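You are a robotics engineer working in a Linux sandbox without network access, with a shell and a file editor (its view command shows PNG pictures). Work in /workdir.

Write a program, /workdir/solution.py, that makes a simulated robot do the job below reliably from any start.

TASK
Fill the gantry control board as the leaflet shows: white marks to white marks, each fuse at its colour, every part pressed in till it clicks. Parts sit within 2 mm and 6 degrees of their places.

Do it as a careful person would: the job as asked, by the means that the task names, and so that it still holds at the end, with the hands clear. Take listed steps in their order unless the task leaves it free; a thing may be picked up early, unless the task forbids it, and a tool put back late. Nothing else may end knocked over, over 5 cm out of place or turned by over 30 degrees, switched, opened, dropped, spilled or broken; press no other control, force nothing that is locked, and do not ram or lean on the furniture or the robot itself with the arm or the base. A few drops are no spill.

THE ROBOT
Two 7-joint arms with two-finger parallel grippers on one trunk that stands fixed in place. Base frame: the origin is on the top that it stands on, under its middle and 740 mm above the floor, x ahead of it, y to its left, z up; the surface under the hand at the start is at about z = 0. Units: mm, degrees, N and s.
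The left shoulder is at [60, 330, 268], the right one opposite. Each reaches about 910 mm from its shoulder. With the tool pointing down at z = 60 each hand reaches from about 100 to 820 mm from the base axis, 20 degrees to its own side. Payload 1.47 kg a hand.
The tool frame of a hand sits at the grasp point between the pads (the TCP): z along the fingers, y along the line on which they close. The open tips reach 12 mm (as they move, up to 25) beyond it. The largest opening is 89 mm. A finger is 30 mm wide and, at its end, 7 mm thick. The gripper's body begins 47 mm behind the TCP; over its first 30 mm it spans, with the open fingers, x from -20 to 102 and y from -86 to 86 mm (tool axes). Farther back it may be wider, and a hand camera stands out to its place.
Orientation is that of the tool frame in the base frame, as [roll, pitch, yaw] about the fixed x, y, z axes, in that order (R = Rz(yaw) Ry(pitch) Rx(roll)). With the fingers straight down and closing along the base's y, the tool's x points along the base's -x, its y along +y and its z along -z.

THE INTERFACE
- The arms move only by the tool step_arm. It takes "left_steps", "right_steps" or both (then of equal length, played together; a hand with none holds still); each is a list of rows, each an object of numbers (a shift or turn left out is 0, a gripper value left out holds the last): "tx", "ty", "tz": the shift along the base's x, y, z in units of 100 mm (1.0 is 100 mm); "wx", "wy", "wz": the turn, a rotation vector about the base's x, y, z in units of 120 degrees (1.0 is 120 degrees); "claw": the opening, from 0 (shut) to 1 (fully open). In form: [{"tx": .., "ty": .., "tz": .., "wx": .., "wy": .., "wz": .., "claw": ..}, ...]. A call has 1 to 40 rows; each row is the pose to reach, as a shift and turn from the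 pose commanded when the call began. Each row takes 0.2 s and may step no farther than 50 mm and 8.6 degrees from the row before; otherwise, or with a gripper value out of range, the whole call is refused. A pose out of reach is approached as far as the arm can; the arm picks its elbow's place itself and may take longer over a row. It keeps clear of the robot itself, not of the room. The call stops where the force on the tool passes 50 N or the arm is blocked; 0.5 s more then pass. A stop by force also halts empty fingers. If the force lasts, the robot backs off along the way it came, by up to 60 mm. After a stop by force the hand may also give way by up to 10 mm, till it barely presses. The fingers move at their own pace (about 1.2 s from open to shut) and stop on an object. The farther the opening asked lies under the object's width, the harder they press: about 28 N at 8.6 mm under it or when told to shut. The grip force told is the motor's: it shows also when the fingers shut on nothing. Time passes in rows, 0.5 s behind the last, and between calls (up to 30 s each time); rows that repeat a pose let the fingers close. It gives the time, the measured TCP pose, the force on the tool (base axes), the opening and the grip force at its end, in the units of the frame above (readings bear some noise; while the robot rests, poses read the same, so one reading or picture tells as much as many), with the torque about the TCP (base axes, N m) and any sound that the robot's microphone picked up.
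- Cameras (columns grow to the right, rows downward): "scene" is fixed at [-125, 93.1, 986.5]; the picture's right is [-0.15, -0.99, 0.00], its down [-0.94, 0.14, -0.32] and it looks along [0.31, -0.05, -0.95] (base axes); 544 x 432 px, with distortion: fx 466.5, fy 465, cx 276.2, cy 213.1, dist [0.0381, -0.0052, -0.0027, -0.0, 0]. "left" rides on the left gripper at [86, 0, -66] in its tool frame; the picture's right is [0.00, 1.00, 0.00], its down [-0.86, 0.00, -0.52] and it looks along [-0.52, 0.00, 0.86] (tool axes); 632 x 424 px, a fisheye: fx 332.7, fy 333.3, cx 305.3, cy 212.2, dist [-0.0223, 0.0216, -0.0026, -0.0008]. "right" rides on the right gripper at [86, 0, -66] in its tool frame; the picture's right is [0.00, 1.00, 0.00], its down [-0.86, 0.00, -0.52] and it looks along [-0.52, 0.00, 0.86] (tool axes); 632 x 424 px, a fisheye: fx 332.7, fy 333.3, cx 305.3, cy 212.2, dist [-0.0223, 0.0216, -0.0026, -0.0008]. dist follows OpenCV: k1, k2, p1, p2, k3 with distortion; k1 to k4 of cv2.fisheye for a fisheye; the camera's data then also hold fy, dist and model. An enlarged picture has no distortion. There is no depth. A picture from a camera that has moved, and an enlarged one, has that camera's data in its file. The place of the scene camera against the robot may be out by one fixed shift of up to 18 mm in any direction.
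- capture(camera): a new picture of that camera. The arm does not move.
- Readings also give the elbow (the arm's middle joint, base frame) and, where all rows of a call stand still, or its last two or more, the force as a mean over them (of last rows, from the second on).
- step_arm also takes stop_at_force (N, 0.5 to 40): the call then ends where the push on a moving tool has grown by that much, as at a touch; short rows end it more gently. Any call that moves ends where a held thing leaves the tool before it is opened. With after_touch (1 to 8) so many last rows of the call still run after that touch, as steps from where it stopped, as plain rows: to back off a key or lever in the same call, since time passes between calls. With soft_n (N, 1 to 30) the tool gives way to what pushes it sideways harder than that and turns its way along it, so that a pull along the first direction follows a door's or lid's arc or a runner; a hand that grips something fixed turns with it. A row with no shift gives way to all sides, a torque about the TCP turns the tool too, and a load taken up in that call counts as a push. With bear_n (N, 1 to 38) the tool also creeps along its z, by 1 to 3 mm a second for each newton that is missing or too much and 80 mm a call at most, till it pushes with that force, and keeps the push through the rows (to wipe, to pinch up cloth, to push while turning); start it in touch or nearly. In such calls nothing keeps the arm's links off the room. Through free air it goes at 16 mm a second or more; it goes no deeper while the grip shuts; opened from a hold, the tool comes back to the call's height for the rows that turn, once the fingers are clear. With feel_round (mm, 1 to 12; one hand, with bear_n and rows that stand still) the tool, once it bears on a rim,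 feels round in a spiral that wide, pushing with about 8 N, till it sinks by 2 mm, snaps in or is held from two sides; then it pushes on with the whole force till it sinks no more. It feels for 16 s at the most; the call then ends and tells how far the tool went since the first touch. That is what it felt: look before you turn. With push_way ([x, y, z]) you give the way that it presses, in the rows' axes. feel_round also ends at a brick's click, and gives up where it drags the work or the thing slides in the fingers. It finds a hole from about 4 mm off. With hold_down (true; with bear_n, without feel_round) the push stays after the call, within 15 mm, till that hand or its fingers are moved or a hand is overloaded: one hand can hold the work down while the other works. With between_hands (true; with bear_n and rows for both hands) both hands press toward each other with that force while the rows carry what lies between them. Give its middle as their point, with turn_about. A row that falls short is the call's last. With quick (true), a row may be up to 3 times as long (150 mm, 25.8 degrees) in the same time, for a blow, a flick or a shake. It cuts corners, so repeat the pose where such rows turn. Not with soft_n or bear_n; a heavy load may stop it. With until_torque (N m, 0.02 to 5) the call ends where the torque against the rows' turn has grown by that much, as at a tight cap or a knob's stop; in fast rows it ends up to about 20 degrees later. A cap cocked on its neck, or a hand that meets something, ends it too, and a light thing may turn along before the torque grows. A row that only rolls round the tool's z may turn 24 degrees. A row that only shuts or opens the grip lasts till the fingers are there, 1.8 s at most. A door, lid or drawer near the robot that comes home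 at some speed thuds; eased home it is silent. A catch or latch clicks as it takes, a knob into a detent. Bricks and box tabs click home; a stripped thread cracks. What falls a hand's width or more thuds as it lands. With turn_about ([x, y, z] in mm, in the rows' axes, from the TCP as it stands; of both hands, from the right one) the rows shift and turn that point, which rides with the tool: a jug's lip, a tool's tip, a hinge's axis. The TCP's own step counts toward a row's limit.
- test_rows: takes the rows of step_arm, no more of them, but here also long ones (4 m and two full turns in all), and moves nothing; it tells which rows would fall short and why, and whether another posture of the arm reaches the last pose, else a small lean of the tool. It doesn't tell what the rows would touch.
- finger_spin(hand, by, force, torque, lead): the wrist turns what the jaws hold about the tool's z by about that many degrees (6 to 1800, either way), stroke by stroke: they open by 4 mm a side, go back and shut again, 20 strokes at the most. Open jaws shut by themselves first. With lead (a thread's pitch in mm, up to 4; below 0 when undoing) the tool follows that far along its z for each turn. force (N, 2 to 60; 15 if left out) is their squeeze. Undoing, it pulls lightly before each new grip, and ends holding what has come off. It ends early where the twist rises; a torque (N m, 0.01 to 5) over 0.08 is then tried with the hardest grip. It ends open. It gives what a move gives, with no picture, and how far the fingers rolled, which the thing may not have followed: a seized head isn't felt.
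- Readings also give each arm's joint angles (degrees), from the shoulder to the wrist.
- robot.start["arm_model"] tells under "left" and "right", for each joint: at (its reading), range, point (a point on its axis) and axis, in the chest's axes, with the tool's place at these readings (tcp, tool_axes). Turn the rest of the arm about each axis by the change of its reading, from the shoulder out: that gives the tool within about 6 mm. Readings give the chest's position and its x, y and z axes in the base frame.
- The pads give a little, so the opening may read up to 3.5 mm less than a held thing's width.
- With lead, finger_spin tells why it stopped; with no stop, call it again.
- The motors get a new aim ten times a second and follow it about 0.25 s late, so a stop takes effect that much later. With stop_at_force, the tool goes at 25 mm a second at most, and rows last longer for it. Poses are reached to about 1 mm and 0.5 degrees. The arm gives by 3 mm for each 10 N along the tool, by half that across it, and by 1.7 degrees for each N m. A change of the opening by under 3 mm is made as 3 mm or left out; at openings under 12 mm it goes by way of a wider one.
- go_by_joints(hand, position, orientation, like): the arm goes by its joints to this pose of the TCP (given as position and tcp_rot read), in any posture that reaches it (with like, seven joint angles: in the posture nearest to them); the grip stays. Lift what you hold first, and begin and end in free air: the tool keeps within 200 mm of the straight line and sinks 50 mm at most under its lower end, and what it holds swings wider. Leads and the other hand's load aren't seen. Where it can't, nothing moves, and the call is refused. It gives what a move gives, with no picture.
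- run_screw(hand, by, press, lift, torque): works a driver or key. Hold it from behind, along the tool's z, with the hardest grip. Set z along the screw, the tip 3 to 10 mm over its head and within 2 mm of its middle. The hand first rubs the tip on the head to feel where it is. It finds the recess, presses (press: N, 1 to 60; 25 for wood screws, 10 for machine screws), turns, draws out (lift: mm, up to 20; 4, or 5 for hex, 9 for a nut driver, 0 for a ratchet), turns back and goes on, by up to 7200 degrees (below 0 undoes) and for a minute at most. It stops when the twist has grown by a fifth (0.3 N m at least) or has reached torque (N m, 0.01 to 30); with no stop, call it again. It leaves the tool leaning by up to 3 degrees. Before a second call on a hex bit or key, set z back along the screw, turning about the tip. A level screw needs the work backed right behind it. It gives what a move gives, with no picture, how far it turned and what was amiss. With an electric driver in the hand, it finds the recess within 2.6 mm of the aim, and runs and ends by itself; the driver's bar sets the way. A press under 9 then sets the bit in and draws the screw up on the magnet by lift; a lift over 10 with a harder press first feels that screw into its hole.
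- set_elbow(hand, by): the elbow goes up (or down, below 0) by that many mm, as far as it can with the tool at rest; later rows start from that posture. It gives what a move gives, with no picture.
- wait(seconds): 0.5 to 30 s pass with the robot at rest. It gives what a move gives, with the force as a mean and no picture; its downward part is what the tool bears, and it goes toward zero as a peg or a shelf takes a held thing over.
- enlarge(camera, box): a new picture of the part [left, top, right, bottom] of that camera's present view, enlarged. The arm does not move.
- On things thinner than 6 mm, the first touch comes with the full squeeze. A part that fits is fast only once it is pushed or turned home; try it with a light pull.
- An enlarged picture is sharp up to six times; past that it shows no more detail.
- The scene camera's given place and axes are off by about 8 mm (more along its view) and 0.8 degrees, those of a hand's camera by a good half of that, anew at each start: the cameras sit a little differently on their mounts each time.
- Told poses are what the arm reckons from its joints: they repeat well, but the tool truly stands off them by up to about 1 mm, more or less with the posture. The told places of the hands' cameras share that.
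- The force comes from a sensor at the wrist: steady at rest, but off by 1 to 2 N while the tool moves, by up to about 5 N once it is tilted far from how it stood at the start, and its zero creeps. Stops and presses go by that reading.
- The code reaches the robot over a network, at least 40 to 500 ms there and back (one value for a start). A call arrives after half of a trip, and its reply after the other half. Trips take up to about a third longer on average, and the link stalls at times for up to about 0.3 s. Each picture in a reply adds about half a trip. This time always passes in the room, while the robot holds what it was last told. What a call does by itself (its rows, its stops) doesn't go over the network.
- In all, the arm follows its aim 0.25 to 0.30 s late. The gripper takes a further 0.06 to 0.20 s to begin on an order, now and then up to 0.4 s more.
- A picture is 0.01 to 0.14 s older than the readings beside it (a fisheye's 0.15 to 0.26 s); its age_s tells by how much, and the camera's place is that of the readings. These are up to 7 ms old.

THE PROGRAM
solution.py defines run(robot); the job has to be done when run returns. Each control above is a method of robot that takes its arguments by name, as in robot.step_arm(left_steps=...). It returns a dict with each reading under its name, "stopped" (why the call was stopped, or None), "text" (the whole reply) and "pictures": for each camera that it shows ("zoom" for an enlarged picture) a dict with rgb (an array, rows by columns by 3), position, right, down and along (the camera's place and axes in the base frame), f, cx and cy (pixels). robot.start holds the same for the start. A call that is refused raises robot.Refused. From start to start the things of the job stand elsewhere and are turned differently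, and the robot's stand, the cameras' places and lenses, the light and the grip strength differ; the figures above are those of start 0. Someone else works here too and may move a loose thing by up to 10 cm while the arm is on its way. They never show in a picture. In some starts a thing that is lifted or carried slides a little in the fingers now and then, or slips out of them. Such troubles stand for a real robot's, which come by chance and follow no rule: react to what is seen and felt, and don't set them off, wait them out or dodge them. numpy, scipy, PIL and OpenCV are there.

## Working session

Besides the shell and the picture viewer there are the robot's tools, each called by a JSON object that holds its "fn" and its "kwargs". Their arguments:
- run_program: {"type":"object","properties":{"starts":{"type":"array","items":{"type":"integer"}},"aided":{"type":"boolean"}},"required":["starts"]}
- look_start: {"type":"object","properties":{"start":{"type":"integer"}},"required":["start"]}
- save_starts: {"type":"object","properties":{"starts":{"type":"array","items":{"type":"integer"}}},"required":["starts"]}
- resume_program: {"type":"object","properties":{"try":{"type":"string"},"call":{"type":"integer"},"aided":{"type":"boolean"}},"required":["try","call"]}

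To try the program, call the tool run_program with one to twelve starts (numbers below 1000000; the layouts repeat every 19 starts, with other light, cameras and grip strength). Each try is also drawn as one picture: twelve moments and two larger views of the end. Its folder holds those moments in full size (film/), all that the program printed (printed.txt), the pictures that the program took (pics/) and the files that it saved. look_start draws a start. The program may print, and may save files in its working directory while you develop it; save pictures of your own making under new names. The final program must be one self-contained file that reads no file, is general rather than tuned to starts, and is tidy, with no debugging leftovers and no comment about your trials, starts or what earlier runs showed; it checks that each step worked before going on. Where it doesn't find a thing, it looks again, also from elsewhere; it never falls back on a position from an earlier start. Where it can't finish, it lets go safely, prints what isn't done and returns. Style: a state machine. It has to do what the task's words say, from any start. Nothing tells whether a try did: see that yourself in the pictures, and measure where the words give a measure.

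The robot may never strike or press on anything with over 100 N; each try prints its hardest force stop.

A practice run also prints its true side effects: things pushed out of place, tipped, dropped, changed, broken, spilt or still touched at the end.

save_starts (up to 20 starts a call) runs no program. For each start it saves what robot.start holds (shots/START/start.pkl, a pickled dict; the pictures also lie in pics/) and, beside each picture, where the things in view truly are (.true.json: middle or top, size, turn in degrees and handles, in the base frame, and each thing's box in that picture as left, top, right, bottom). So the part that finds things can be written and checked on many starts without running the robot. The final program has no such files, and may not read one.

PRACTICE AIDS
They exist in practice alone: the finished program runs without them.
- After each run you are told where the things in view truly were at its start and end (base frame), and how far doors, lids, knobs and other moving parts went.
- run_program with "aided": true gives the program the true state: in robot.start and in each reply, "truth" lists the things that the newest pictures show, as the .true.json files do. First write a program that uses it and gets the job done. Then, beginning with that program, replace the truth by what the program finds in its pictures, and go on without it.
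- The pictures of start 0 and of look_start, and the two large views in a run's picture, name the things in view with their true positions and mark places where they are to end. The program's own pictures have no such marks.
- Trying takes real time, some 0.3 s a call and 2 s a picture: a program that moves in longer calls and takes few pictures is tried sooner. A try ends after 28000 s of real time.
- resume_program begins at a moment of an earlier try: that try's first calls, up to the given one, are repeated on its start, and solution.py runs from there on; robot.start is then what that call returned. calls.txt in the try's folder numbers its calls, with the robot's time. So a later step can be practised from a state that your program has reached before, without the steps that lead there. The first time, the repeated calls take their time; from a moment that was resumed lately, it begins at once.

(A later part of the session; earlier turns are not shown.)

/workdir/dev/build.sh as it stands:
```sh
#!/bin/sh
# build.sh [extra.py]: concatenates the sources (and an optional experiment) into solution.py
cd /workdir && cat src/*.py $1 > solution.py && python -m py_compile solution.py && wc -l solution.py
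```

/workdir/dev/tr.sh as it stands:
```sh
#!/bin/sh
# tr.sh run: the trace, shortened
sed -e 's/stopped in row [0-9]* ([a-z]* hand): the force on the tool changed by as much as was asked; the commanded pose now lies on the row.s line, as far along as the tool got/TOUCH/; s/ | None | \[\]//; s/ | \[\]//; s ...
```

```bash
cd /workdir && dev/tr.sh 043_start2007 | grep -B25 -A15 '#441' | cut -c1-260
```

```text
 held#74 capacitor worth 0.28 sup 0.77 moved [-0.03 -0.12 -0.34] turned [0.77 -0.35 -0.13]
 meeting hold1 w18 +13 z[1. 0.02 -0.01] x[-0.01 0. -1.] tip[7.38 0.27 3.82] A108 -> hold1 w18 +11 z[0. 0. -1.] x[0.26 -0.97 0.] tip[0. 0. 21.97] A62 [('left', ([289.82, -17.1 , 87.09]), ([0.02, -0.7 , -0.71])), ('right', ([290., -60., 105.]), ([0. , 0.71, -0.7
[S89 c402 t=621 real=915] pass_over 2200 uF
 #405 right {} pos [366.1, -441.7, 318.3] F [0.7, 0.4, 0.6] w 29.2 g 0.1
 followed#75 capacitor worth 0.33 sup 0.87 moved [-0.06 -0.48 -0.5] turned [-0.48 0.08 -1.47]
 #413 right {'saf': 4.0} pos [290.6, -60.9, 105.2] F [0.8, -0.4, 0.6] w 29.2 g 0.0
 #414 right {} pos [289.7, -60.4, 105.0] F [0.9, -1.1, 0.5] w 17.9 g 27.7
 #415 left {} pos [289.7, -17.0, 87.6] F [0.7, 0.2, 0.8] w 27.3 g 0.0
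[S90 c416 t=645 real=935] route 2200 uF
 held#76 capacitor worth 0.53 sup 0.89 moved [-0.56 -0.07 0.22] turned [0.09 0.5 -0.44]
[S91 c418 t=646 real=938] insert 2200 uF
 held#77 capacitor worth 0.58 sup 0.91 moved [-0.2 -0.05 0.24] turned [0.05 0.06 0.05]
 goal [277.38 134.7 68.6] from here [-0.8 -0.39 -16.8 0.24 0.12 0.14] hold1 w18 +11 z[-0. 0.01 -1.] x[0.28 -0.96 -0.01] tip[0.28 -1.14 22.39] A46
 held#78 capacitor worth 0.42 sup 0.92 moved [-0.08 -0.04 0.11] turned [0.05 0.04 -0.07]
 goal [277.57 134.51 68.92] from here [-0.28 0.56 -11.18 0.25 0.16 0.05] hold1 w18 +11 z[-0. 0.01 -1.] x[0.27 -0.96 -0.01] tip[0.31 -1.22 22.5] A46
 #428 right {'bear_n': 28, 'push_way': [-0.0, -0.0, -1.0], 'feel_round': 3} pos [277.0, 135.4, 69.0] F [-2.0, 2.4, 8.5] w 17.9 g 27.8
 held#79 capacitor worth 0.57 sup 0.88 moved [0.04 -0.04 -2.08] turned [0.2 2.05 3.16]
 goal [278.01 133.69 66.52] from here [-2.06 0.39 -2.39 0.33 1.44 0.41] hold1 w18 +11 z[-0.02 0.04 -1.] x[0.33 -0.94 -0.05] tip[0.46 -1.41 20.37] A62
[S92 c430 t=677 real=968] release 2200 uF
 #431 right {} pos [277.0, 135.3, 69.0] F [0.4, 0.2, 0.4] w 25.0 g 0.1
[S93 c433 t=680 real=970] verify 2200 uF
 height#80 3.6276011373749633
[S94 c435 t=681 real=972] press 2200 uF
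 #436 left {} pos [366.7, 441.7, 318.0] F [0.2, 0.1, 0.6] w 0.0 g 20.6
 #440 left {'saf': 4.0} pos [277.5, 136.0, 81.2] F [0.1, -0.1, 1.3] w 0.0 g 19.6 | TOUCH
 #441 left {'bear_n': 30, 'push_way': [-0.0, -0.0, -1.0], 'soft_n': 4} pos [278.8, 134.6, 78.1] F [-0.1, 0.4, 1.2] w 0.0 g 20.1 | stopped in row 3 (left hand): the force on the tool passed its limit at 50 N (the readings are from after the stop); the commanded
 #443 left {} pos [278.3, 134.8, 123.8] F [0.1, -0.1, 0.5] w 40.2 g 0.1
[S95 c443 t=696 real=983] verify 2200 uF
 height#81 0.8257675866866876
[S96 c445 t=698 real=985] choose 2200 uF
[S97 c445 t=698 real=985] locate 20 A
 #449 right {} pos [220.5, -46.8, 112.7] F [0.5, -0.7, -0.1] w 88.5 g 0.1
 inspect [234.68 -22.17 2.68] (([234.38, -22.08, 3.05]), ([0., 1., -0.]), 0.6)
[S98 c459 t=721 real=1012] approach 20 A
 plan [234.38 -22.08 2.76] ('left', 12.4, 'hold2 w19.85 +13 z[-0. -1. 0.] x[1. -0. 0.] tip[-12.01 -2.12 3.] A48')
 #460 left {} pos [59.9, 752.2, 302.1] F [0.3, 0.2, 0.7] w 32.8 g 0.0
[S99 c465 t=738 real=1025] aim 20 A
 followed#85 yellow fuse worth 0.39 sup 0.61 moved [0.69 0.08 -0.18] turned [0.02 -0.27 -0.05]
[S100 c467 t=739 real=1026] pick 20 A
 #470 left {'saf': 4.0} pos [246.6, -19.1, 24.8] F [0.1, 0.1, 0.9] w 32.8 g 0.1 | TOUCH
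 #472 left {} pos [246.8, -19.0, 25.8] F [0.1, -0.1, 0.2] w 19.5 g 28.0
```

```bash
cd /workdir && cat src/k_hands.py
```

```text
# ---------------------------------------------------------- handling parts

class Hands:
    """Takes, passes, lays down and seats one part at a time."""

    # For each try at a socket: how far toward the camera it begins, as the part's place is least sure
    # that way; the push; and how widely the part feels round for its hole.
    TRIES = ((0, 28, 3), (1.2, 28, 3), (-1.2, 34, 3), (0, 34, 5))

    def __init__(self, mover, scout, planner):
        self.mover, self.scout, self.planner = mover, scout, planner
        self.rig, self.bench = mover.rig, mover.bench
        self.hand, self.kind, self.grasp = HANDS[0], None, None

    def note_hold(self, hand, kind=None, grasp=None):
        self.hand, self.kind, self.grasp = hand, kind, grasp
        for each in HANDS:
            self.mover.held[each] = Part(kind, inverse(grasp.tool)) if grasp and each == hand else None

    def held(self):
        """The held part as it now stands in the base frame."""
        return Part(self.kind, self.rig.tool(self.hand) @ inverse(self.grasp.tool))

    def grips(self, hand, hold):
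        return max(hold.width - 4.0, 1.0) < self.rig.opening(hand) < hold.width + 1.5

    def check_hold(self):
        if not self.grips(self.hand, self.grasp.hold):
            raise Trouble(f'the {self.kind.name} has slipped in the {self.hand} hand')

    def short_of(self, move, way):
        """The hand, the pose and the joint angles of a move that is shifted some way."""
        pose = moved(move.pose, way)
        joints = self.rig.arms[move.hand].solve(pose, move.joints)
        if joints is None:
            raise Trouble(f'the {move.hand} arm has no posture for that pose')
        return move.hand, pose, joints

    def adjust(self, hand, pose):
        """Make a short, exact move."""
        self.mover.swing(hand, pose, self.rig.joints(hand))

    def rise(self, hand, height):
        """Lift a hand: straight up if it can, else backward, else by the shoulder alone."""
        for up in (height, height / 2):
            for pose in (moved(self.rig.aim[hand], up * Z), self.rig.aim[hand] @ shift(z=-up)):
                if self.rig.reaches(hand, pose):
                    return self.rig.glide(hand, pose, 10.0)
        arm, now = self.rig.arms[hand], self.rig.joints(hand)
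        joints = now - (0, height / 12, 0, 0, 0, 0, 0)
        return self.rig.swing(hand, arm.pose(joints) @ inverse(arm.pose(now)) @ self.rig.tool(hand), joints)

    def close_in(self, hand, pose, beyond=0.0):
        """Slide the open fingers round a part. A touch near the end of the way is the floor under it."""
        if not self.rig.reaches(hand, pose):
            raise Trouble(f'the {hand} hand would meet the robot')
        if self.rig.feel(hand, pose @ shift(z=beyond)):
            short = apply(inverse(self.rig.tool(hand)), pose[:3, 3])[2]
            self.adjust(hand, self.rig.tool(hand) @ shift(z=-0.7 if short < 2.5 else -STANDOFF + short))
            if short >= 2.5:
                raise Trouble(f'the {hand} fingers met something {short:.0f} mm early')
        else:
            self.rig.check_arrival(hand, pose @ shift(z=beyond), None)

    def shut_on(self, hand, part, grasp):
        """Grip a part, and give the grasp as it came about."""
        self.rig.grip(hand, 0)
        if not self.grips(hand, grasp.hold):
            width = self.rig.opening(hand)
            self.rig.grip(hand, grasp.opening)
            raise Trouble(f'the {hand} fingers shut to {width:.0f} mm and not on the {part.kind.name}')
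        astray = apply(inverse(part.pose @ grasp.tool), self.rig.tool(hand)[:3, 3])
        return replace(grasp, tool=grasp.tool @ shift(astray[0], 0, astray[2]))

    def hover(self, move):
        """Bring the open fingers over a loose part."""
        self.rig.grip(move.hand, move.grasp.opening)
        self.mover.go(*self.short_of(move, -STANDOFF * move.pose[:3, 2]))

    def sight_loose(self, hand, part):
        """The part as it shows under the hovering fingers, or None where it is gone."""
        view = self.scout.look(hand, part.middle, part.kind.shape.span + 14)
        turns = [turn(Z, quarter + a) for quarter in (0, 90, 180, 270) for a in range(-12, 13, 4)]
        seen = followed(view, self.bench.grounded(part), resting(part), turns, 7)
        return seen if (seen.worth > 0.25 and seen.support > 0.52) or (seen.worth > 0.12 and seen.support > 0.7) else None

    def pick(self, part, move):
        hand, pose = move.hand, part.pose @ move.grasp.tool
        self.adjust(hand, pose @ shift(z=-STANDOFF))
        tips = box_gaps(posed(pose, move.grasp.boxes()), TABLE).min() - self.bench.floor(part.middle)
        self.close_in(hand, pose, 2.0 if -2 < tips < 1.5 else 0.0)
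        self.note_hold(hand, part.kind, self.shut_on(hand, part, move.grasp))
        self.bench.loose.remove(part)
        self.rise(hand, 65)
        self.check_hold()

    def nudge(self, part, push, move):
        """Push a loose part some way with the fingertips."""
        hand = move.hand
        self.rig.grip(hand, push.opening)
        self.mover.go(*self.short_of(move, -40 * move.pose[:3, 2]))
        self.close_in(hand, move.pose)
        self.rig.creep(hand, push.way, 6.0)
        self.adjust(hand, moved(self.rig.tool(hand), -1.5 * unit(push.way)))
        part.pose = moved(part.pose, (self.rig.tool(hand) - move.pose)[:3, 3] * (1, 1, 0))
        self.rig.glide(hand, self.rig.aim[hand] @ shift(z=-40), 10.0)

    def measure_held(self, view, play, least_support, doubting=False):
        """Measure how the part sits in the fingers, and if doubting, which way
        round it is. Tells whether it shows there as it should."""
        self.check_hold()
        self.grasp = self.grasp.squared(self.kind)
        tool = self.rig.tool(self.hand)
        seen = in_fingers(view, self.held(), tool, play)
        seen = righted(view, seen) if doubting else seen
        if seen.support > least_support:
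            self.note_hold(self.hand, self.kind, self.grasp.shifted_to(self.kind, inverse(seen.pose) @ tool))
        return seen.support > least_support

    def sight_held(self):
        view = self.scout.look(self.hand, self.held().middle, self.kind.shape.span + 8)
        return self.measure_held(view, 0.6, 0.45, True)

    def pass_over(self, giving, taking):
        """Pass the held part to the other hand."""
        giver, taker, grasp = giving.hand, taking.hand, taking.grasp
        self.mover.go(giver, giving.pose, giving.joints)
        self.check_hold()
        self.rig.grip(taker, grasp.opening)
        _, far, joints = self.short_of(taking, -(STANDOFF + 35) * taking.pose[:3, 2])
        self.mover.travel(taker, far, joints)
        try:
            taken = self.take_over(taking)
        except Trouble:
            self.rig.glide(taker, far, 10.0)
            raise
        self.rig.grip(giver, self.grasp.hold.width + 9)
        self.note_hold(taker, self.kind, taken)
        self.rig.glide(giver, self.rig.aim[giver] @ shift(z=-STANDOFF - 35), 10.0)
        self.check_hold()

    def take_over(self, taking):
        """Shut the free hand on the part that the other holds out to it."""
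        taker, grasp, expected = taking.hand, taking.grasp, taking.pose @ inverse(taking.grasp.tool)
        self.adjust(taker, taking.pose @ shift(z=-STANDOFF))
        part = self.held()
        view = self.scout.look(taker, part.middle, part.kind.shape.span + 10)
        view.blockers.append((finger_shape(self.rig.opening(self.hand)), self.rig.tool(self.hand)))
        part = followed(view, part, loose_in_roll(part, spring(1.0, 2.0)), [np.eye(4)], 5)
        if part.support < 0.4 or norm(part.middle - apply(expected, self.kind.shape.middle)) > (5 if part.support > 0.8 else 3):
            raise Trouble(f'the {self.kind.name} has slid in the {self.hand} hand')
        if part.kind.round:
            roll = heading(apply(inverse(placed(part.pose, (0, 0, 0))), expected[:3, 0]))
            grasp = replace(grasp, tool=turn(Z, roll) @ grasp.tool)
        self.adjust(taker, part.pose @ grasp.tool @ shift(z=-STANDOFF))
        self.close_in(taker, part.pose @ grasp.tool)
        return self.shut_on(taker, part, grasp)

    def lay_down(self, move):
        """Lay the held part on the table, and give it as it then lies."""
        hand = self.hand
        self.mover.go(*self.short_of(move, 35 * Z))
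        self.rig.feel(hand, moved(move.pose, -3 * Z))
        if self.rig.tool(hand)[2, 3] > move.pose[2, 3] + 12:
            self.rise(hand, 30)
            raise Trouble(f'the {self.kind.name} did not come down on the table')
        self.bench.loose.append(self.held())
        self.let_go(10)
        return self.bench.loose[-1]

    def let_go(self, wider):
        """Open the fingers this much wider than the part, and lift them off it."""
        hand = self.hand
        self.rig.grip(hand, self.grasp.hold.width + wider)
        self.note_hold(hand)
        self.rise(hand, 35)

    def lower_and_let_go(self):
        """Set the held part down on whatever is under it."""
        tool = self.rig.tool(self.hand)
        self.rig.feel(self.hand, moved(tool, -tool[2, 3] * Z))
        self.let_go(10)

    def sight_board(self, view, part):
        """The board's pose as a close view shows it behind a part, or None."""
        view.blockers.append((part.kind.shape, part.pose))
        fit = fit_edges([view], BOARD, self.bench.board, spring((1.5, 1.5, 0.4), (0.1, 0.1, 0.2)), (2, 1, 0.5))
        view.blockers.pop()
        return fit.pose if fit.support > 0.3 else None

    def sight_socket(self, socket, move, play=0.3, least_support=0.5):
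        """The tool's pose that seats the held part, from one picture of it and the socket."""
        view = self.scout.look(self.hand, (self.held().middle + apply(self.bench.board, socket.seat[:3, 3])) / 2, 46)
        if not self.measure_held(view, play, least_support):
            raise Trouble(f'the {self.kind.name} does not show in the {self.hand} hand as it should')
        board = self.sight_board(view, self.held())
        if board is None:
            raise Trouble('the board does not show well')
        goal = min((board @ socket.seat @ turn(Z, a) @ self.grasp.tool for a in self.kind.turns),
                   key=lambda goal: gap(goal, move.pose)[1])
        if (np.array(gap(goal, move.pose)) > (6, 10)).any():
            self.rise(self.hand, 20)
            raise Trouble(f'the {self.kind.name} has shifted in the {self.hand} hand')
        return goal

    def insert(self, socket, move):
        """Put the held part into a socket and press it. Tells whether it clicked."""
        hand, pins, play = self.hand, -self.kind.shape.low[2], 0.3
        self.mover.go(*self.short_of(move, (pins + 10) * Z))
        goal = self.sight_socket(socket, move)
        for toward, force, search in self.TRIES:
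            self.adjust(hand, moved(goal, (pins + 4) * Z))
            goal, play = self.sight_socket(socket, move, play), 1.5
            self.adjust(hand, moved(goal, (pins + 2.5) * Z + toward * unit(goal[:3, 0] * (1, 1, 0))))
            if self.rig.bear(hand, force, 3, feel_round=search):
                return True
            if (self.rig.tool(hand) - goal)[2, 3] < pins / 2:
                goal = self.sight_socket(socket, replace(move, pose=goal), play, 0.2)
                if (self.rig.tool(hand) - goal)[2, 3] < pins / 2:
                    return False
            self.adjust(hand, moved(self.rig.tool(hand), 8 * Z))
        self.rise(hand, 20)
        raise Trouble(f'the {self.kind.name} does not enter {socket.name}')

    def height_seen(self, socket):
        """How far the part in a socket stands above its seat, as the hand's
        camera sees it; None where it does not show, or not the right way round."""
        part = self.bench.seated[socket]
        view = self.scout.look(self.hand, part.middle, 46, socket)
        board = self.sight_board(view, part)
        if board is None:
            return None
        seat, stiffness = board @ socket.seat, spring((0.15, 0.15, 2), (1.5, 1.5, 0.5))
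        fits = [fit_edges([view], part.kind.shape, seat @ shift(z=z), stiffness, (1.6, 0.9, 0.5))
                for z in np.arange(0, 1 - part.kind.shape.low[2], 2.0)]
        seen = best_of(judged([view], part.kind, fit) for fit in fits)
        if seen.worth < 0.25 or righted(view, seen) is not seen:
            return None
        return apply(inverse(seat), seen.middle)[2] - part.kind.shape.middle[2]

    def heights(self, socket):
        """The same from where the hand stands and then from two other sides, wherever the part shows."""
        middle = self.bench.seated[socket].middle
        for bearings in ((), (180, 135, 225), (90, 270, 0)):
            if bearings:
                self.hand = self.scout.nearer_hand(middle)
                in_sight = works(self.mover.face, self.hand, middle, 215, (30, 40), bearings)
            else:
                ahead = apply(inverse(self.rig.camera(self.hand)), middle)
                in_sight = norm(ahead) < 260 and lean(ahead) < 28
            height = self.height_seen(socket) if in_sight else None
            if height is not None:
                yield height

    def press_home(self, move):
        """Press a part down with the shut fingertips; the move is theirs with the part seated.
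        Tells whether it clicked."""
        hand = move.hand
        self.rig.grip(hand, 0)
        self.mover.go(*self.short_of(move, 25 * Z))
        self.rig.feel(hand, move.pose)
        clicked = self.rig.bear(hand, 30, 14, soft_n=4)
        self.rig.step(hand, self.rig.rows(hand, moved(self.rig.aim[hand], 45 * Z), 10.0))
        self.rig.grip(hand, 40)
        self.hand = hand
        return clicked
```

```bash
cd /workdir && cat src/f_rig.py
```

```text
# ------------------------------------------------------------ the controls

class Trouble(Exception):
    """A step did not work as planned."""


class Refusal(Trouble):
    """The robot would not make a move."""


class Stopped(Trouble):
    """A move was cut short by a force or by a part that left the fingers."""


def works(step, *arguments):
    """Try a step that has alternatives. A move that was cut short is still a trouble."""
    try:
        step(*arguments)
    except Stopped:
        raise
    except Trouble:
        return False
    return True


def pose_arguments(pose):
    with warnings.catch_warnings():
        warnings.simplefilter('ignore')
        angles = Rotation.from_matrix(pose[:3, :3]).as_euler('xyz', degrees=True)
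    return {'position': pose[:3, 3].tolist(), 'orientation': angles.tolist()}


class Rig:
    """The robot's controls and cameras in terms of poses, and what it last reported."""

    def __init__(self, robot):
        self.robot, self.reading = robot, dict(robot.start)
        self.arms = {hand: Arm(hand, robot.start) for hand in HANDS}
        self.lenses = {hand: robot.start['pictures'][hand] for hand in HANDS}
        self.aim = {hand: self.tool(hand) for hand in HANDS}
        self.mount = {hand: inverse(self.tool(hand)) @ told_camera(self.lenses[hand]) for hand in HANDS}
        self.correction = {hand: np.eye(4) for hand in HANDS}
        self.at_rest, self.clicks, self.pops = True, 0, []

    def tool(self, hand):
        rotation = Rotation.from_euler('xyz', self.reading[hand + '_tcp_rot'], degrees=True)
        return frame(rotation.as_matrix(), self.reading[hand + '_position'])

    def camera(self, hand):
        return self.tool(hand) @ self.mount[hand] @ self.correction[hand]

    def joints(self, hand):
        return np.array(self.reading[hand + '_joint angles'], float)

    def opening(self, hand):
        return float(self.reading[hand + '_gripper_width'])

    def call(self, control, **arguments):
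        try:
            reply = getattr(self.robot, control)(**arguments)
        except self.robot.Refused as refusal:
            raise Refusal(f'{control} was refused: {refusal}') from None
        self.reading.update(reply)
        heard = str(reply.get('heard'))
        self.clicks += 'snap' in heard or 'click' in heard
        if 'pop' in heard:
            self.pops += [self.tool(hand)[:3, 3] for hand in HANDS]
        return reply

    def rest(self):
        if not self.at_rest:
            self.call('wait', seconds=0.5)
            self.at_rest = True

    def rows(self, hand, pose, pace, easing=1.0):
        """The rows of a straight way from the commanded pose, of about pace mm each; with easing they shorten."""
        start = self.aim[hand]
        way = untwist(frame(pose[:3, :3] @ start[:3, :3].T, (pose - start)[:3, 3]))
        count = int(np.clip(np.ceil(max(norm(way[:3]) / pace, easing * norm(way[3:]) / 6)), 1, 36))
        shares = 1 - np.linspace(1, 0, count + 1)[1:] ** easing
        return [dict(zip(('tx', 'ty', 'tz', 'wx', 'wy', 'wz'), (share * way / np.repeat((100, 120), 3)).tolist()))
                for share in shares]

    def step(self, hand, rows, pose=None, **options):
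        """Play rows that end at this pose. Tells why they were stopped, if they were."""
        stopped = self.call('step_arm', **{hand + '_steps': rows}, **options)['stopped']
        self.at_rest = False
        self.aim[hand] = self.tool(hand) if stopped or pose is None else pose
        return stopped

    def glide(self, hand, pose, pace=30.0):
        """Go straight to a pose through free air."""
        stopped = self.step(hand, self.rows(hand, pose, pace), pose)
        self.check_arrival(hand, pose, stopped, 8.0)

    def feel(self, hand, pose, force=4.0):
        """Go straight to a pose ever more slowly, but stop at a touch. Tells whether there was one."""
        return bool(self.step(hand, self.rows(hand, pose, 3.0, 1.6), pose, stop_at_force=force))

    def creep(self, hand, way, force):
        """Go some way very slowly, but stop where something resists with a force."""
        legs = int(norm(way) / 30) + 1
        for _ in range(legs):
            pose = moved(self.aim[hand], way / legs)
            if self.step(hand, self.rows(hand, pose, 1.0), pose, stop_at_force=force):
                return

    def bear(self, hand, force, rows, **options):
        """Press straight down with a force for a number of rows. Tells whether something clicked."""
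        clicks = self.clicks
        self.step(hand, [{'tz': 0.0}] * rows, bear_n=force, push_way=(-Z).tolist(), **options)
        return self.clicks > clicks

    def swing(self, hand, pose, joints):
        """Go to a pose by the joints."""
        stopped = self.call('go_by_joints', hand=hand, like=joints.tolist(), **pose_arguments(pose))['stopped']
        self.at_rest, self.aim[hand] = False, pose
        self.check_arrival(hand, pose, stopped)

    def check_arrival(self, hand, pose, stopped, slack=3.0):
        distance, angle = gap(self.tool(hand), pose)
        if stopped or max(distance, angle) > 2.0:
            self.aim[hand] = self.tool(hand)
        if stopped:
            raise Stopped(f'the {hand} hand was {stopped}')
        if max(distance, angle) > slack:
            raise Trouble(f'the {hand} hand ends {distance:.0f} mm from its aim')

    def reaches(self, hand, pose):
        """Whether the robot can go straight to this pose without meeting itself."""
        reply = self.robot.test_rows(**{hand + '_steps': self.rows(hand, pose, 15.0)})
        return 'every row is in reach' in reply['text']

    def grip(self, hand, opening):
        """Open or shut the fingers, and tell how far apart they end."""
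        row = {'claw': float(np.clip(opening / FULL_OPENING, 0, 1))}
        self.step(hand, [row, row], self.aim[hand])
        return self.opening(hand)

    def pixel(self, hand, point):
        """Where a point shows in a hand's fisheye picture."""
        lens, local = self.lenses[hand], apply(inverse(self.camera(hand)), point)
        angle = np.arctan2(norm(local[:2]), local[2])
        bent = angle * (1 + np.asarray(lens['dist']) @ angle ** np.arange(2, 9, 2))
        return bent * unit(local[:2]) * (lens['f'], lens['fy']) + (lens['cx'], lens['cy'])

    def look(self, hand, point, radius):
        """An enlarged picture of what lies within a radius of a point."""
        self.rest()
        lens = self.lenses[hand]
        size = np.array(lens['rgb'].shape[1::-1])
        half = np.minimum(lens['f'] * np.arctan2(radius, norm(point - self.camera(hand)[:3, 3])), size / 2)
        middle = np.clip(self.pixel(hand, point), half, size - half)
        box = np.r_[middle - half, middle + half].round().astype(int).tolist()
        picture = self.call('enlarge', camera=hand, box=box)['pictures']['zoom']
        fingers = (finger_shape(self.opening(hand)), self.tool(hand))
        return View(picture, self.camera(hand), [fingers])
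```

```bash
cd /workdir && cat src/l_job.py
```

```text
# --------------------------------------------------------------- the job

@dataclass
class Effort:
    """What has been spent on the present step."""
    states: int = 0
    troubles: int = 0
    mishaps: int = 0
    misses: int = 0
    tours: int = 0
    nudges: int = 0
    presses: int = 0


class Job:
    """The state machine: each state is a method that gives the next state."""

    MOST = Effort(states=120, troubles=14, mishaps=3, misses=4, tours=3, nudges=7, presses=2)
    MOST_REVIEWS_WITHOUT_GAIN = 3
    # How high a seated part may seem to stand, without and with a click.
    HOME = (2.0, 3.0)

    def __init__(self, robot):
        self.rig, self.bench = Rig(robot), Bench()
        self.mover = Mover(self.rig, self.bench)
        self.scout, self.planner = Scout(self.mover), Planner(self.mover)
        self.hands = Hands(self.mover, self.scout, self.planner)
        self.socket = self.part = self.move = self.taking = self.last_seen = None
        self.agenda, self.done, self.done_at_reviews = list(SOCKETS), [], []
        self.spent, self.clicked, self.jams = Effort(), False, []

    def run(self):
        state = self.begin
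        while state:
            self.spent.states += 1
            if self.spent.states == self.MOST.states:
                state = self.give_up
            elif self.spent.states == self.MOST.states + 10:
                state = self.finish
            try:
                state = state()
            except (Trouble, ArithmeticError, LookupError, ValueError, cv2.error) as trouble:
                print(f'{self.socket.name if self.socket else "Survey"}: {trouble}.')
                self.spent.troubles += 1
                state = self.give_up if self.spent.troubles == self.MOST.troubles else self.recover

    def begin(self):
        for hand in HANDS:
            works(self.rig.glide, hand, moved(self.rig.tool(hand), max(0, 320 - self.rig.tool(hand)[2, 3]) * Z))
        return self.survey

    def survey(self):
        if self.spent.tours == self.MOST.tours:
            return self.give_up
        self.spent.tours, self.spent.misses = self.spent.tours + 1, 0
        self.scout.survey()
        return self.locate if self.socket else self.choose

    def choose(self):
        """Turn to the leaflet's next step."""
        self.socket = self.part = self.move = None
        self.spent, self.clicked, self.jams = Effort(), False, []
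        self.planner.barred.clear()
        if (self.rig.pops or not self.agenda) and self.done_at_reviews.count(len(self.done)) < self.MOST_REVIEWS_WITHOUT_GAIN:
            return self.review
        if not self.agenda:
            return self.finish
        self.socket = self.agenda.pop(0)
        return self.verify if self.socket in self.bench.seated else self.locate

    def review(self):
        """Look over the seated parts again, at the end or when one was heard to come out.
        Those that may have come loose are taken up anew, and so are the steps that failed."""
        pops, self.rig.pops = self.rig.pops, []
        self.done_at_reviews.append(len(self.done))
        self.done = [socket for socket in self.done
                     if all(norm((self.bench.seated[socket].middle - pop)[:2]) > 70 for pop in pops)
                     and any(height < self.HOME[True] for height in self.hands.heights(socket))]
        self.agenda = [socket for socket in SOCKETS if socket not in self.done]
        return self.choose if self.agenda else self.finish

    def locate(self):
        """Choose the loose part to take next, and measure it closely unless it plainly stands upright. What lies
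        close to the socket goes first, as it could not be got at later; what was lost is looked for till it is found."""
        kind, self.move = self.socket.kind, None
        loose, doubtful = ([part for part in parts if part.kind is kind] for parts in (self.bench.loose, self.bench.doubtful))
        lost = self.spent.mishaps and not self.spent.tours and kind in self.bench.missing(loose)
        parts = (self.spent.mishaps < self.MOST.mishaps and self.bench.crowding(self.socket)
                 or not lost and loose or doubtful)
        if not parts or self.spent.misses >= self.MOST.misses:
            return self.survey
        self.part = max(parts, key=lambda part: (part.kind is not kind, part.worth))
        self.part = self.scout.confirmed(self.part, self.spent.mishaps > 0)
        self.spent.misses = 0 if self.part else self.spent.misses + 1
        return self.approach if self.part else self.locate

    def search(self):
        self.spent.mishaps += 1
        self.scout.search_near(self.last_seen)
        return self.locate

    def approach(self):
        self.move = self.planner.picking(self.part, self.socket if self.part.kind is self.socket.kind else None)
        if not self.move:
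            return self.make_room
        if works(self.hands.hover, self.move):
            return self.aim
        self.planner.bar(self.move, 25.0)
        return self.approach

    def make_room(self):
        """The fingers cannot get round the part, so a loose neighbour is moved first if one can be."""
        distances = {other: norm(other.middle - self.part.middle) for other in self.bench.loose if other is not self.part}
        for other in sorted(distances, key=distances.get):
            if distances[other] < 70 and self.planner.picking(other, None):
                self.planner.barred.clear()
                self.part = self.scout.confirmed(other, True)
                return self.approach if self.part else self.locate
        return self.nudge

    def nudge(self):
        """Push the part toward a place with more room."""
        if self.spent.nudges == self.MOST.nudges:
            return self.give_up
        self.spent.nudges += 1
        before, jams, self.jams = self.part.middle, self.jams, []
        push, self.move = self.planner.nudging(self.part, jams) or (None, None)
        self.planner.barred.clear()
        if not push:
            raise Trouble(f'the fingers have no room round the {self.part.kind.name}')
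        self.hands.nudge(self.part, push, self.move)
        self.part, self.move = self.scout.confirmed(self.part, True), None
        if self.part and norm(self.part.middle - before) < 5:
            self.jams = jams + [heading(push.way)]
        return self.approach if self.part else self.locate

    def aim(self):
        """Measure the part once more from the fingers' place over it."""
        part = self.part
        seen = self.hands.sight_loose(self.move.hand, part)
        if seen:
            distance, angle = gap(part.pose, seen.pose)
            part.pose = seen.pose
            if distance < 2.5 and angle < 12:
                return self.pick
            self.spent.misses += 1
            if self.spent.misses < self.MOST.misses:
                return self.approach
        self.planner.bar(self.move)
        part.worth, self.last_seen, self.spent.misses = 0.1, part.middle, 0
        return self.search

    def pick(self):
        self.hands.pick(self.part, self.move)
        return self.route

    def route(self):
        """See how the part sits in the fingers, and choose its way from there."""
        hands, obstacles, self.move = self.hands, self.bench.obstacles(), None
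        shows = hands.sight_held()
        self.spent.mishaps += not shows
        if not shows or hands.kind is not self.socket.kind:
            return self.lay_down
        self.move = self.planner.seating(hands.hand, hands.grasp, self.socket, obstacles)
        if self.move:
            return self.insert
        for taken in self.planner.takings(hands.hand, hands.grasp, self.socket, obstacles)[:2]:
            self.move, self.taking = self.planner.meeting(hands.hand, hands.grasp, taken) or (None, None)
            if self.move:
                return self.pass_over
        return self.lay_down

    def pass_over(self):
        self.hands.pass_over(self.move, self.taking)
        return self.route

    def lay_down(self):
        hands = self.hands
        self.move = self.planner.setting_down(hands.hand, hands.kind, hands.grasp)
        if not self.move:
            raise Trouble('there is no free spot on the table')
        self.part = hands.lay_down(self.move)
        return self.locate if self.spent.states < self.MOST.states else self.give_up

    def insert(self):
        self.clicked = self.hands.insert(self.socket, self.move)
        return self.release

    def release(self):
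        """Leave the part in its socket."""
        self.bench.seated[self.socket] = Part(self.socket.kind, self.bench.board @ self.socket.seat)
        self.part = self.move = None
        self.spent.presses = 0
        self.hands.let_go(7)
        return self.verify

    def verify(self):
        """A part is home when it has clicked, or been pressed once more, and shows at
        the height of its seat. One that will not go home is taken for a loose one."""
        height = next(self.hands.heights(self.socket), None)
        if height is not None and height < self.HOME[self.clicked] and (self.clicked or self.spent.presses):
            self.done.append(self.socket)
            return self.choose
        if height is not None and self.spent.presses < self.MOST.presses:
            return self.press
        self.last_seen, self.clicked = self.bench.seated.pop(self.socket).middle, False
        return self.search

    def press(self):
        self.spent.presses += 1
        self.move = self.planner.pressing(self.socket)
        if self.move:
            self.clicked |= self.hands.press_home(self.move)
        return self.verify

    def recover(self):
        """Go on from what the hands now hold."""
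        hands, move, self.move = self.hands, self.move, None
        if not self.socket:
            return self.begin
        if hands.grasp and self.rig.grip(hands.hand, 0) < 1.0:
            self.last_seen = hands.held().middle
            if norm(hands.held().pose[:3, 3] - apply(self.bench.board, self.socket.seat[:3, 3])) < 20:
                return self.release
            hands.let_go(20)
            return self.search
        for hand in HANDS:
            if self.rig.tool(hand)[2, 3] < 70:
                works(hands.rise, hand, 40)
        self.spent.mishaps += 1
        if move:
            self.planner.bar(move)
        if hands.grasp:
            worth_keeping = self.spent.mishaps % self.MOST.mishaps and hands.grips(hands.hand, hands.grasp.hold)
            return self.route if worth_keeping else self.lay_down
        if self.part:
            self.part.worth = 0.0
        return self.verify if self.socket in self.bench.seated else self.locate

    def give_up(self):
        self.spent.states = max(self.spent.states, self.MOST.states)
        if self.hands.grasp:
            return self.lay_down
        return self.choose if self.socket else self.finish

    def finish(self):
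        """Leave the hands empty and clear of the work, and tell what is not done."""
        steps = [self.hands.lower_and_let_go] if self.hands.grasp else []
        for step in steps + [partial(self.mover.park, hand) for hand in HANDS]:
            try:
                step()
            except Trouble as trouble:
                print(f'Finish: {trouble}.')
        missing = [socket.name for socket in SOCKETS if socket not in self.done]
        print('Not done: ' + ', '.join(missing) if missing else 'All parts are seated.')


def run(robot):
    Job(robot).run()
```

```bash
cd /workdir && for r in runs/043_*; do b=$(basename $r); dev/tr.sh $b | grep -A6 '\] press ' | cut -c1-420; done; cat dev/x_late.py; cat dev/x.sh; cat dev/go.sh
```

```text
[S104 c477 t=789 real=1467] press 2200 uF
 #478 left {} pos [378.9, 135.2, 96.5] F [0.0, -0.2, 0.1] w 0.0 g 22.5
 #480 left {'saf': 4.0} pos [377.4, 135.0, 81.2] F [-0.2, -0.3, 1.1] w 0.0 g 22.4 | TOUCH
 #481 left {'bear_n': 30, 'push_way': [-0.0, -0.0, -1.0], 'soft_n': 4} pos [376.9, 137.1, 77.6] F [-2.9, 3.6, 29.5] w 0.0 g 22.0 | None | snap
 #483 left {} pos [371.1, 140.2, 107.7] F [0.2, -0.1, 0.1] w 40.1 g 0.0
[S105 c483 t=802 real=1475] verify 2200 uF
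 height#93 0.789841636456913
[S28 c163 t=278 real=481] press DRIVER X
 #164 left {} pos [303.8, 127.9, 91.0] F [-0.2, 0.0, -0.4] w 0.0 g 22.4
 #166 left {'saf': 4.0} pos [303.4, 124.1, 63.0] F [-0.5, 0.6, 0.9] w 0.0 g 22.6 | TOUCH
 #167 left {'bear_n': 30, 'push_way': [-0.0, -0.0, -1.0], 'soft_n': 4} pos [303.4, 122.7, 61.1] F [-3.9, 3.6, 30.6] w 0.0 g 22.6 | None | snap
 #169 left {} pos [298.7, 127.0, 92.3] F [-0.2, 0.3, 0.0] w 40.0 g 0.1
[S29 c169 t=292 real=493] verify DRIVER X
 height#39 0.04207539380469605
[S96 c429 t=670 real=902] press 2200 uF
 #430 right {} pos [378.8, -18.1, 95.8] F [0.0, -0.2, 0.0] w 0.0 g 22.4
 #432 right {'saf': 4.0} pos [377.6, -13.6, 81.5] F [-0.2, 0.1, 1.1] w 0.0 g 23.0 | TOUCH
 #433 right {'bear_n': 30, 'push_way': [-0.0, -0.0, -1.0], 'soft_n': 4} pos [378.1, -13.3, 77.9] F [-2.8, -4.2, 29.6] w 0.0 g 22.1 | None | snap
 #435 right {} pos [372.6, -17.7, 105.9] F [0.1, -0.2, 0.2] w 40.0 g 0.1
[S97 c435 t=683 real=910] verify 2200 uF
 height#88 0.8668588811743589
[S94 c435 t=681 real=972] press 2200 uF
 #436 left {} pos [366.7, 441.7, 318.0] F [0.2, 0.1, 0.6] w 0.0 g 20.6
 #440 left {'saf': 4.0} pos [277.5, 136.0, 81.2] F [0.1, -0.1, 1.3] w 0.0 g 19.6 | TOUCH
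 #441 left {'bear_n': 30, 'push_way': [-0.0, -0.0, -1.0], 'soft_n': 4} pos [278.8, 134.6, 78.1] F [-0.1, 0.4, 1.2] w 0.0 g 20.1 | stopped in row 3 (left hand): the force on the tool passed its limit at 50 N (the readings are from after the stop); the commanded pose is now the measured one | snap
 #443 left {} pos [278.3, 134.8, 123.8] F [0.1, -0.1, 0.5] w 40.2 g 0.1
[S95 c443 t=696 real=983] verify 2200 uF
 height#81 0.8257675866866876
[S11 c111 t=198 real=385] press PROCESSOR
 #112 right {} pos [379.1, -8.3, 90.0] F [-0.4, -0.8, 0.0] w 0.0 g 20.5
 #116 right {'saf': 4.0} pos [366.4, -7.4, 60.9] F [0.0, -0.5, 0.1] w 0.0 g 21.8 | TOUCH
 #117 right {'bear_n': 30, 'push_way': [-0.0, -0.0, -1.0], 'soft_n': 4} pos [366.7, -6.8, 57.4] F [-2.1, -3.1, 28.3] w 0.0 g 21.3 | None | snap
 #119 right {} pos [361.5, -12.5, 85.5] F [-0.1, -0.8, -0.1] w 40.1 g 0.0
[S12 c119 t=214 real=400] verify PROCESSOR
 height#28 0.4894619888408185
[S118 c573 t=960 real=1247] press 2200 uF
 #574 right {} pos [322.8, -13.0, 95.3] F [0.9, 0.7, 0.6] w 0.0 g 22.2
 #576 right {'saf': 4.0} pos [327.2, -13.4, 81.3] F [0.7, 0.8, 1.3] w 0.0 g 21.9 | TOUCH
 #577 right {'bear_n': 30, 'push_way': [-0.0, -0.0, -1.0], 'soft_n': 4} pos [326.9, -13.0, 77.5] F [-2.1, -2.1, 29.9] w 0.0 g 20.7 | None | snap
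 #579 right {} pos [322.9, -18.1, 106.1] F [0.8, 0.8, 0.6] w 39.9 g 0.0
[S119 c579 t=974 real=1256] verify 2200 uF
 height#105 0.8515641455258525
def run(robot):
    robot = Spy(robot)
    first = pickle.load(open('/workdir/shots/78/start.pkl', 'rb'))
    now = {**first, **robot.start, 'pictures': first['pictures']}
    robot.start = first; job = Job(robot); job.rig.reading = dict(now); robot.last = dict(now); robot.job = job
    job.rig.aim = {h: job.rig.tool(h) for h in HANDS}
    b = job.bench; b.board = shift(295, 40); b.leaflet = shift(480, 56); b.holder = shift(335, -195)
    b.seated = {s: Part(s.kind, b.board @ s.seat) for s in SOCKETS}
    for s in (SOCKETS[0], SOCKETS[7], SOCKETS[5]):
        print(s.name, 'clicked now:', job.hands.press_home(job.planner.pressing(s)))
    for h in HANDS: job.mover.park(h)
    print(open('trace.txt').read())
#!/bin/sh
cd /workdir; cat dev/spy.py dev/$1.py > /tmp/x.py; dev/build.sh /tmp/x.py
#!/bin/sh
# go.sh "args of traced": builds solution.py with the tracing wrapper
cd /workdir; (cat dev/spy.py; echo "def run(robot): traced(robot, $1)") > /tmp/x.py; dev/build.sh /tmp/x.py
```

```bash
cd /workdir && ls runs/043_start2007 && sed -n '434,445p' runs/043_start2007/calls.txt | cut -c1-400; cat dev/spy.py
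```

```text
bench.pkl
calls.txt
film
film.png
log.pkl
moves.pkl
pics
printed.txt
snaps.pkl
solution.py
start.pkl
states.pkl
trace.txt
434 681.1 s wait
435 681.2 s enlarge
436 683.9 s step_arm
437 686.3 s go_by_joints
438 687.5 s go_by_joints
439 689.5 s go_by_joints
440 691.9 s step_arm
441 693.0 s step_arm
442 694.7 s step_arm
443 696.5 s step_arm
444 697.6 s wait
445 697.7 s enlarge


# ---- development aids
import pickle, time, os, traceback, re
np.set_printoptions(suppress=True, precision=2, linewidth=170)
LOG = []; MOVES = []; TRACE = open('trace.txt', 'w')
def say(*a): print(*a, file=TRACE, flush=True)
class Spy:
    def __init__(s, robot):
        s.r = robot; s.start = robot.start; s.Refused = robot.Refused; s.last = dict(robot.start); s.tag = None; s.n = 0; s.job = None
    def __getattr__(s, name):
        def f(**k):
            try:
                r = getattr(s.r, name)(**k)
            except s.Refused as e:
                h = k.get('hand', 'left'); say('      REFUSED', name, h, str(e)[:24], 'from', np.array(s.last[h + '_position']), np.round(s.last[h + '_joint angles']), 'to', np.array(k.get('position', 0)), np.round(k.get('like', 0)))
                MOVES.append(dict(ok=False, k=k, last={a: b for a, b in s.last.items() if a not in ('pictures', 'text', 'truth')})); raise
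            if name == 'go_by_joints': MOVES.append(dict(ok=True, k=k, last={a: b for a, b in s.last.items() if a not in ('pictures', 'text', 'truth')}, after=r[k['hand'] + '_joint angles'], took=r['time'] - s.last['time']))
            s.n += 1
            if name != 'test_rows': s.last.update(r)
            elif 'every row is in reach' not in r['text']: say('      test:', r['text'][:260].replace('\n', ' '))
            if name == 'enlarge':
                LOG.append(dict(tag=s.tag, camera=s.job and s.job.rig.camera(k['camera']), n=s.n, hand=k['camera'], picture=r['pictures']['zoom'], truth=r.get('truth'),
                                reading={a: b for a, b in s.last.items() if a not in ('pictures', 'text', 'truth')}))
            extra = {a: b for a, b in k.items() if not a.endswith('_steps')} if name == 'step_arm' else {}
            sound = r.get('heard') or []
            h = 'left' if 'left_steps' in k or k.get('hand') == 'left' else 'right'
            claw = name == 'step_arm' and 'claw' in k[h + '_steps'][0]
            if extra or sound or r.get('stopped') or claw:
                say(f'      #{s.n} {name} {h} {extra} pos {r.get(h + "_position")} F {r.get(h + "_ft_force")} w {r.get(h + "_gripper_width")} g {r.get(h + "_grip_force")} | {r.get("stopped")} | {sound}')
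            return r
        return f
def save_log():
    for l in LOG:
        l['picture'] = dict(l['picture'], rgb=cv2.imencode('.jpg', l['picture']['rgb'], [cv2.IMWRITE_JPEG_QUALITY, 96, cv2.IMWRITE_JPEG_SAMPLING_FACTOR, cv2.IMWRITE_JPEG_SAMPLING_FACTOR_444])[1])
    pickle.dump(LOG, open('log.pkl', 'wb'))
def desc(g): return f'hold{g.hold.axis} w{g.hold.width} +{g.opening-g.hold.width:.0f} z{g.tool[:3,2]} x{g.tool[:3,0]} tip{apply(g.tool,(0,0,tip_reach(g.hold.width)))} A{g.contact():.0f}'
def wrap_method(cls, name, after):
    old = getattr(cls, name)
    def new(self, *a, **k):
        r = old(self, *a, **k); after(self, r, *a, **k); return r
    setattr(cls, name, new)
_followed = followed
def followed(view, part, stiffness, rotations, slack, *more):
    r = _followed(view, part, stiffness, rotations, slack, *more)
    say(f'    followed#{len(LOG)-1} {part.kind.name} worth {r.worth:.2f} sup {r.support:.2f} moved {r.middle - part.middle} turned {untwist(inverse(part.pose) @ r.pose)[3:]}')
    LOG[-1].setdefault('fits', []).append((part.kind.name, part.pose, r.pose, r.worth)); LOG[-1]['camera'] = view.camera
    return r
_in_fingers = in_fingers
def in_fingers(view, part, tool, play):
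    r = _in_fingers(view, part, tool, play)
    say(f'    held#{len(LOG)-1} {part.kind.name} worth {r.worth:.2f} sup {r.support:.2f} moved {(r.middle - part.middle) @ tool[:3,:3]} turned {untwist(inverse(tool) @ r.pose @ inverse(part.pose) @ tool)[3:]}')
    LOG[-1].setdefault('fits', []).append((part.kind.name, part.pose, r.pose, r.worth)); LOG[-1]['camera'] = view.camera
    return r
wrap_method(Planner, 'picking', lambda s, m, p, so: say('    plan', p.middle, m and (m.hand, round(float(m.cost), 1), desc(m.grasp))))
wrap_method(Hands, 'sight_socket', lambda s, g, *a, **k: say('    goal', g[:3, 3], 'from here', untwist(inverse(g) @ s.rig.tool(s.hand)), desc(s.grasp)))
wrap_method(Scout, 'inspect', lambda s, m, p: say('    inspect', p.middle, m and (m.middle, m.pose[2, :3], round(float(m.worth), 2))))
wrap_method(Hands, 'height_seen', lambda s, h, *a: say(f'    height#{len(LOG)-1}', h))
wrap_method(Planner, 'meeting', lambda s, m, h, a, b: say('    meeting', desc(a), '->', desc(b), m and [(x.hand, x.pose[:3, 3], x.pose[:3, 2]) for x in m]))
def snapshot(job):
    b = job.bench; P = lambda p: (p.kind.name, p.pose, p.worth); h = job.hands
    return dict(board=b.board, leaflet=b.leaflet, holder=b.holder, corr=dict(job.rig.correction), mount=job.rig.mount, loose=[P(p) for p in b.loose], doubtful=[P(p) for p in b.doubtful],
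                seated={s.name: P(p) for s, p in b.seated.items()}, aim=dict(job.rig.aim), res=[])
def restore(job, d):
    b = job.bench; P = lambda t: Part(next(k for k in KINDS if k.name == t[0]), t[1], t[2])
    b.board, b.leaflet, b.holder, job.rig.correction, job.rig.mount, job.rig.aim = d['board'], d['leaflet'], d['holder'], d['corr'], d['mount'], d['aim']
    b.loose, b.doubtful = [P(t) for t in d['loose']], [P(t) for t in d['doubtful']]
    b.seated = {s: P(d['seated'][s.name]) for s in SOCKETS if s.name in d['seated']}; job.scout.tours = 1
def freeze(o, memo):
    if id(o) in memo: return memo[id(o)]
    if isinstance(o, Kind): return {'@': 'kind', 'n': o.name}
    if isinstance(o, Socket): return {'@': 'socket', 'n': o.name}
    if isinstance(o, (Part, Grasp, Move, Hold, Effort)):
        memo[id(o)] = d = {'@': type(o).__name__}; d['v'] = {k: freeze(v, memo) for k, v in vars(o).items()}; return d
    if isinstance(o, dict): return {'@': 'dict', 'v': [(freeze(k, memo), freeze(v, memo)) for k, v in o.items()]}
    if isinstance(o, (list, tuple)): return type(o)(freeze(v, memo) for v in o)
    return o.copy() if isinstance(o, np.ndarray) else o
def thaw(o, memo):
    if isinstance(o, (list, tuple)): return type(o)(thaw(v, memo) for v in o)
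    if not isinstance(o, dict): return o
    if id(o) in memo: return memo[id(o)]
    t = o['@']
    if t == 'kind': return next(k for k in KINDS if k.name == o['n'])
    if t == 'socket': return next(k for k in SOCKETS if k.name == o['n'])
    if t == 'dict': return {thaw(k, memo): thaw(v, memo) for k, v in o['v']}
    memo[id(o)] = r = globals()[t](**{k: thaw(v, memo) for k, v in o['v'].items()}); return r
def holders(job): return dict(job=job, bench=job.bench, mover=job.mover, hands=job.hands, scout=job.scout, planner=job.planner, rig=job.rig)
SKIP = ('rig', 'bench', 'mover', 'hands', 'scout', 'planner', 'robot', 'reading', 'arms', 'lenses', 'postures')
def full(job): return freeze({n: {k: v for k, v in vars(o).items() if k not in SKIP and not callable(v)} for n, o in holders(job).items()}, {})
def unfull(job, d):
    for n, attrs in thaw(d, {}).items(): vars(holders(job)[n]).update(attrs)
SNAPS = {}; STATES = []
def traced(robot, resume=None, only=None, state=None):
    """resume=(run, call) restores the bench at a choose; state=(run, index) restores everything at any state"""
    robot = Spy(robot); t0 = time.time(); old = resume or state
    if old:
        first = f'/workdir/runs/{old[0]}/start.pkl'
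        first = pickle.load(open(first if os.path.exists(first) else f'/workdir/shots/{old[0].split("start")[1]}/start.pkl', 'rb'))
        now = {**first, **robot.start, 'pictures': first['pictures']}
        robot.start = first; job = Job(robot); job.rig.reading = dict(now); robot.last = dict(now)
    else:
        job = Job(robot)
    robot.job = job
    pickle.dump({k: v for k, v in robot.start.items()}, open('start.pkl', 'wb'))
    for name in [n for n in vars(Job) if not n.startswith('_') and n != 'run' and callable(getattr(Job, n)) and getattr(Job, n).__code__.co_argcount == 1]:
        def w(f=getattr(job, name), name=name):
            robot.tag = (name, job.socket and job.socket.name)
            if name == 'choose': SNAPS[robot.n] = snapshot(job)
            say(f'[S{len(STATES)} c{robot.n} t={job.rig.reading["time"]:.0f} real={time.time() - t0:.0f}] {name} {job.socket and job.socket.name}')
            STATES.append(dict(name=name, n=robot.n, time=job.rig.reading['time'], state=full(job), reading={a: b for a, b in job.rig.reading.items() if a not in ('pictures', 'text', 'truth')}))
            try: return f()
            except Trouble as e: say('  TROUBLE', e); raise
            except Exception: say('  BUG', traceback.format_exc()[-900:]); raise
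        w.__name__ = name
        setattr(job, name, w)
    if resume:
        d = pickle.load(open(f'/workdir/runs/{resume[0]}/snaps.pkl', 'rb'))[resume[1]]; robot.n = resume[1]
        restore(job, d); job.begin = job.choose; job.done = list(job.bench.seated)
    if state:
        d = pickle.load(open(f'/workdir/runs/{state[0]}/states.pkl', 'rb'))[state[1]]; robot.n = d['n']
        unfull(job, d['state']); job.rig.reading = {**d['reading'], **{k: v for k, v in now.items() if k in d['reading'] and first.get(k) is not v}}; job.begin = getattr(job, d['name'])
    if only is not None: job.agenda = [s for s in SOCKETS if s.name in only]
    try: job.run()
    except Exception: print(traceback.format_exc()[-900:])
    finally:
        save_log(); pickle.dump(SNAPS, open('snaps.pkl', 'wb')); pickle.dump(STATES, open('states.pkl', 'wb')); pickle.dump(MOVES, open('moves.pkl', 'wb'))
        if SNAPS: pickle.dump(SNAPS[min(SNAPS)], open('bench.pkl', 'wb'))
    print('time', job.rig.reading['time'], 'real', round(time.time() - t0), 'seated', len(job.done))
wrap_method(Planner, 'nudging', lambda s, m, p, j: say('    nudging', j, p.middle, m and (m[1].hand, m[1].pose[:3, 3], m[1].pose[:3, 0], m[1].pose[:3, 2], m[0].way, m[0].opening)))
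_righted = righted
def righted(view, part):
    r = _righted(view, part)
    if r is not part: say(f'    RIGHTED#{len(LOG)-1} {part.kind.name} {part.worth:.2f}/{part.support:.2f} -> {r.worth:.2f}/{r.support:.2f}')
    return r
_brief = lambda P: '; '.join(f'{p.kind.name[:6]} {p.middle.round().astype(int).tolist()} t{lean(p.pose[:3,2]):.0f} {p.worth:.2f}' for p in P)
wrap_method(Scout, 'take_stock', lambda s, r, *a: say(f'    stock#{len(LOG)-1}', _brief(s.bench.loose), '|| doubtful', _brief(sorted(s.bench.doubtful, key=lambda p: -p.worth)[:4])))
```

```bash
cd /workdir && for r in runs/043_*; do b=$(basename $r); dev/tr.sh $b | grep "feel_round" | cut -c1-330 | grep -v snap | sed "s/^/$b/"; done | head -40
```

```text
043_start2003 #470 left {'bear_n': 28, 'push_way': [-0.0, -0.0, -1.0], 'feel_round': 3} pos [377.2, 134.8, 64.6] F [-6.5, -0.1, 9.4] w 17.5 g 28.3
043_start2004 #156 left {'bear_n': 28, 'push_way': [-0.0, -0.0, -1.0], 'feel_round': 3} pos [303.5, 126.4, 55.3] F [-1.1, -1.9, -3.0] w 13.9 g 27.9 | stopped in row 3 (left hand): it sank and bears again, or is held from two sides; the commanded pose is now the measured one
043_start2006 #422 right {'bear_n': 28, 'push_way': [-0.0, -0.0, -1.0], 'feel_round': 3} pos [377.5, -13.8, 64.7] F [-3.5, 3.6, 6.9] w 17.6 g 27.8
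043_start2007 #428 right {'bear_n': 28, 'push_way': [-0.0, -0.0, -1.0], 'feel_round': 3} pos [277.0, 135.4, 69.0] F [-2.0, 2.4, 8.5] w 17.9 g 27.8
043_start2012 #104 right {'bear_n': 28, 'push_way': [-0.0, -0.0, -1.0], 'feel_round': 3} pos [379.1, -8.4, 55.0] F [-0.5, -1.3, 1.0] w 12.2 g 27.5 | stopped in row 3 (right hand): it sank and bears again, or is held from two sides; the commanded pose is now the measured one
043_start2012 #605 left {'bear_n': 28, 'push_way': [-0.0, -0.0, -1.0], 'feel_round': 3} pos [378.5, 35.1, 66.7] F [-8.6, -1.1, 10.1] w 17.7 g 27.6
043_start2014 #566 right {'bear_n': 28, 'push_way': [-0.0, -0.0, -1.0], 'feel_round': 3} pos [326.6, -13.4, 64.5] F [2.7, -3.8, 10.9] w 17.7 g 27.2
043_start2015 #238 left {'bear_n': 28, 'push_way': [-0.0, -0.0, -1.0], 'feel_round': 3} pos [351.5, 211.7, 53.1] F [-2.6, -2.4, 8.8] w 14.1 g 27.4
```

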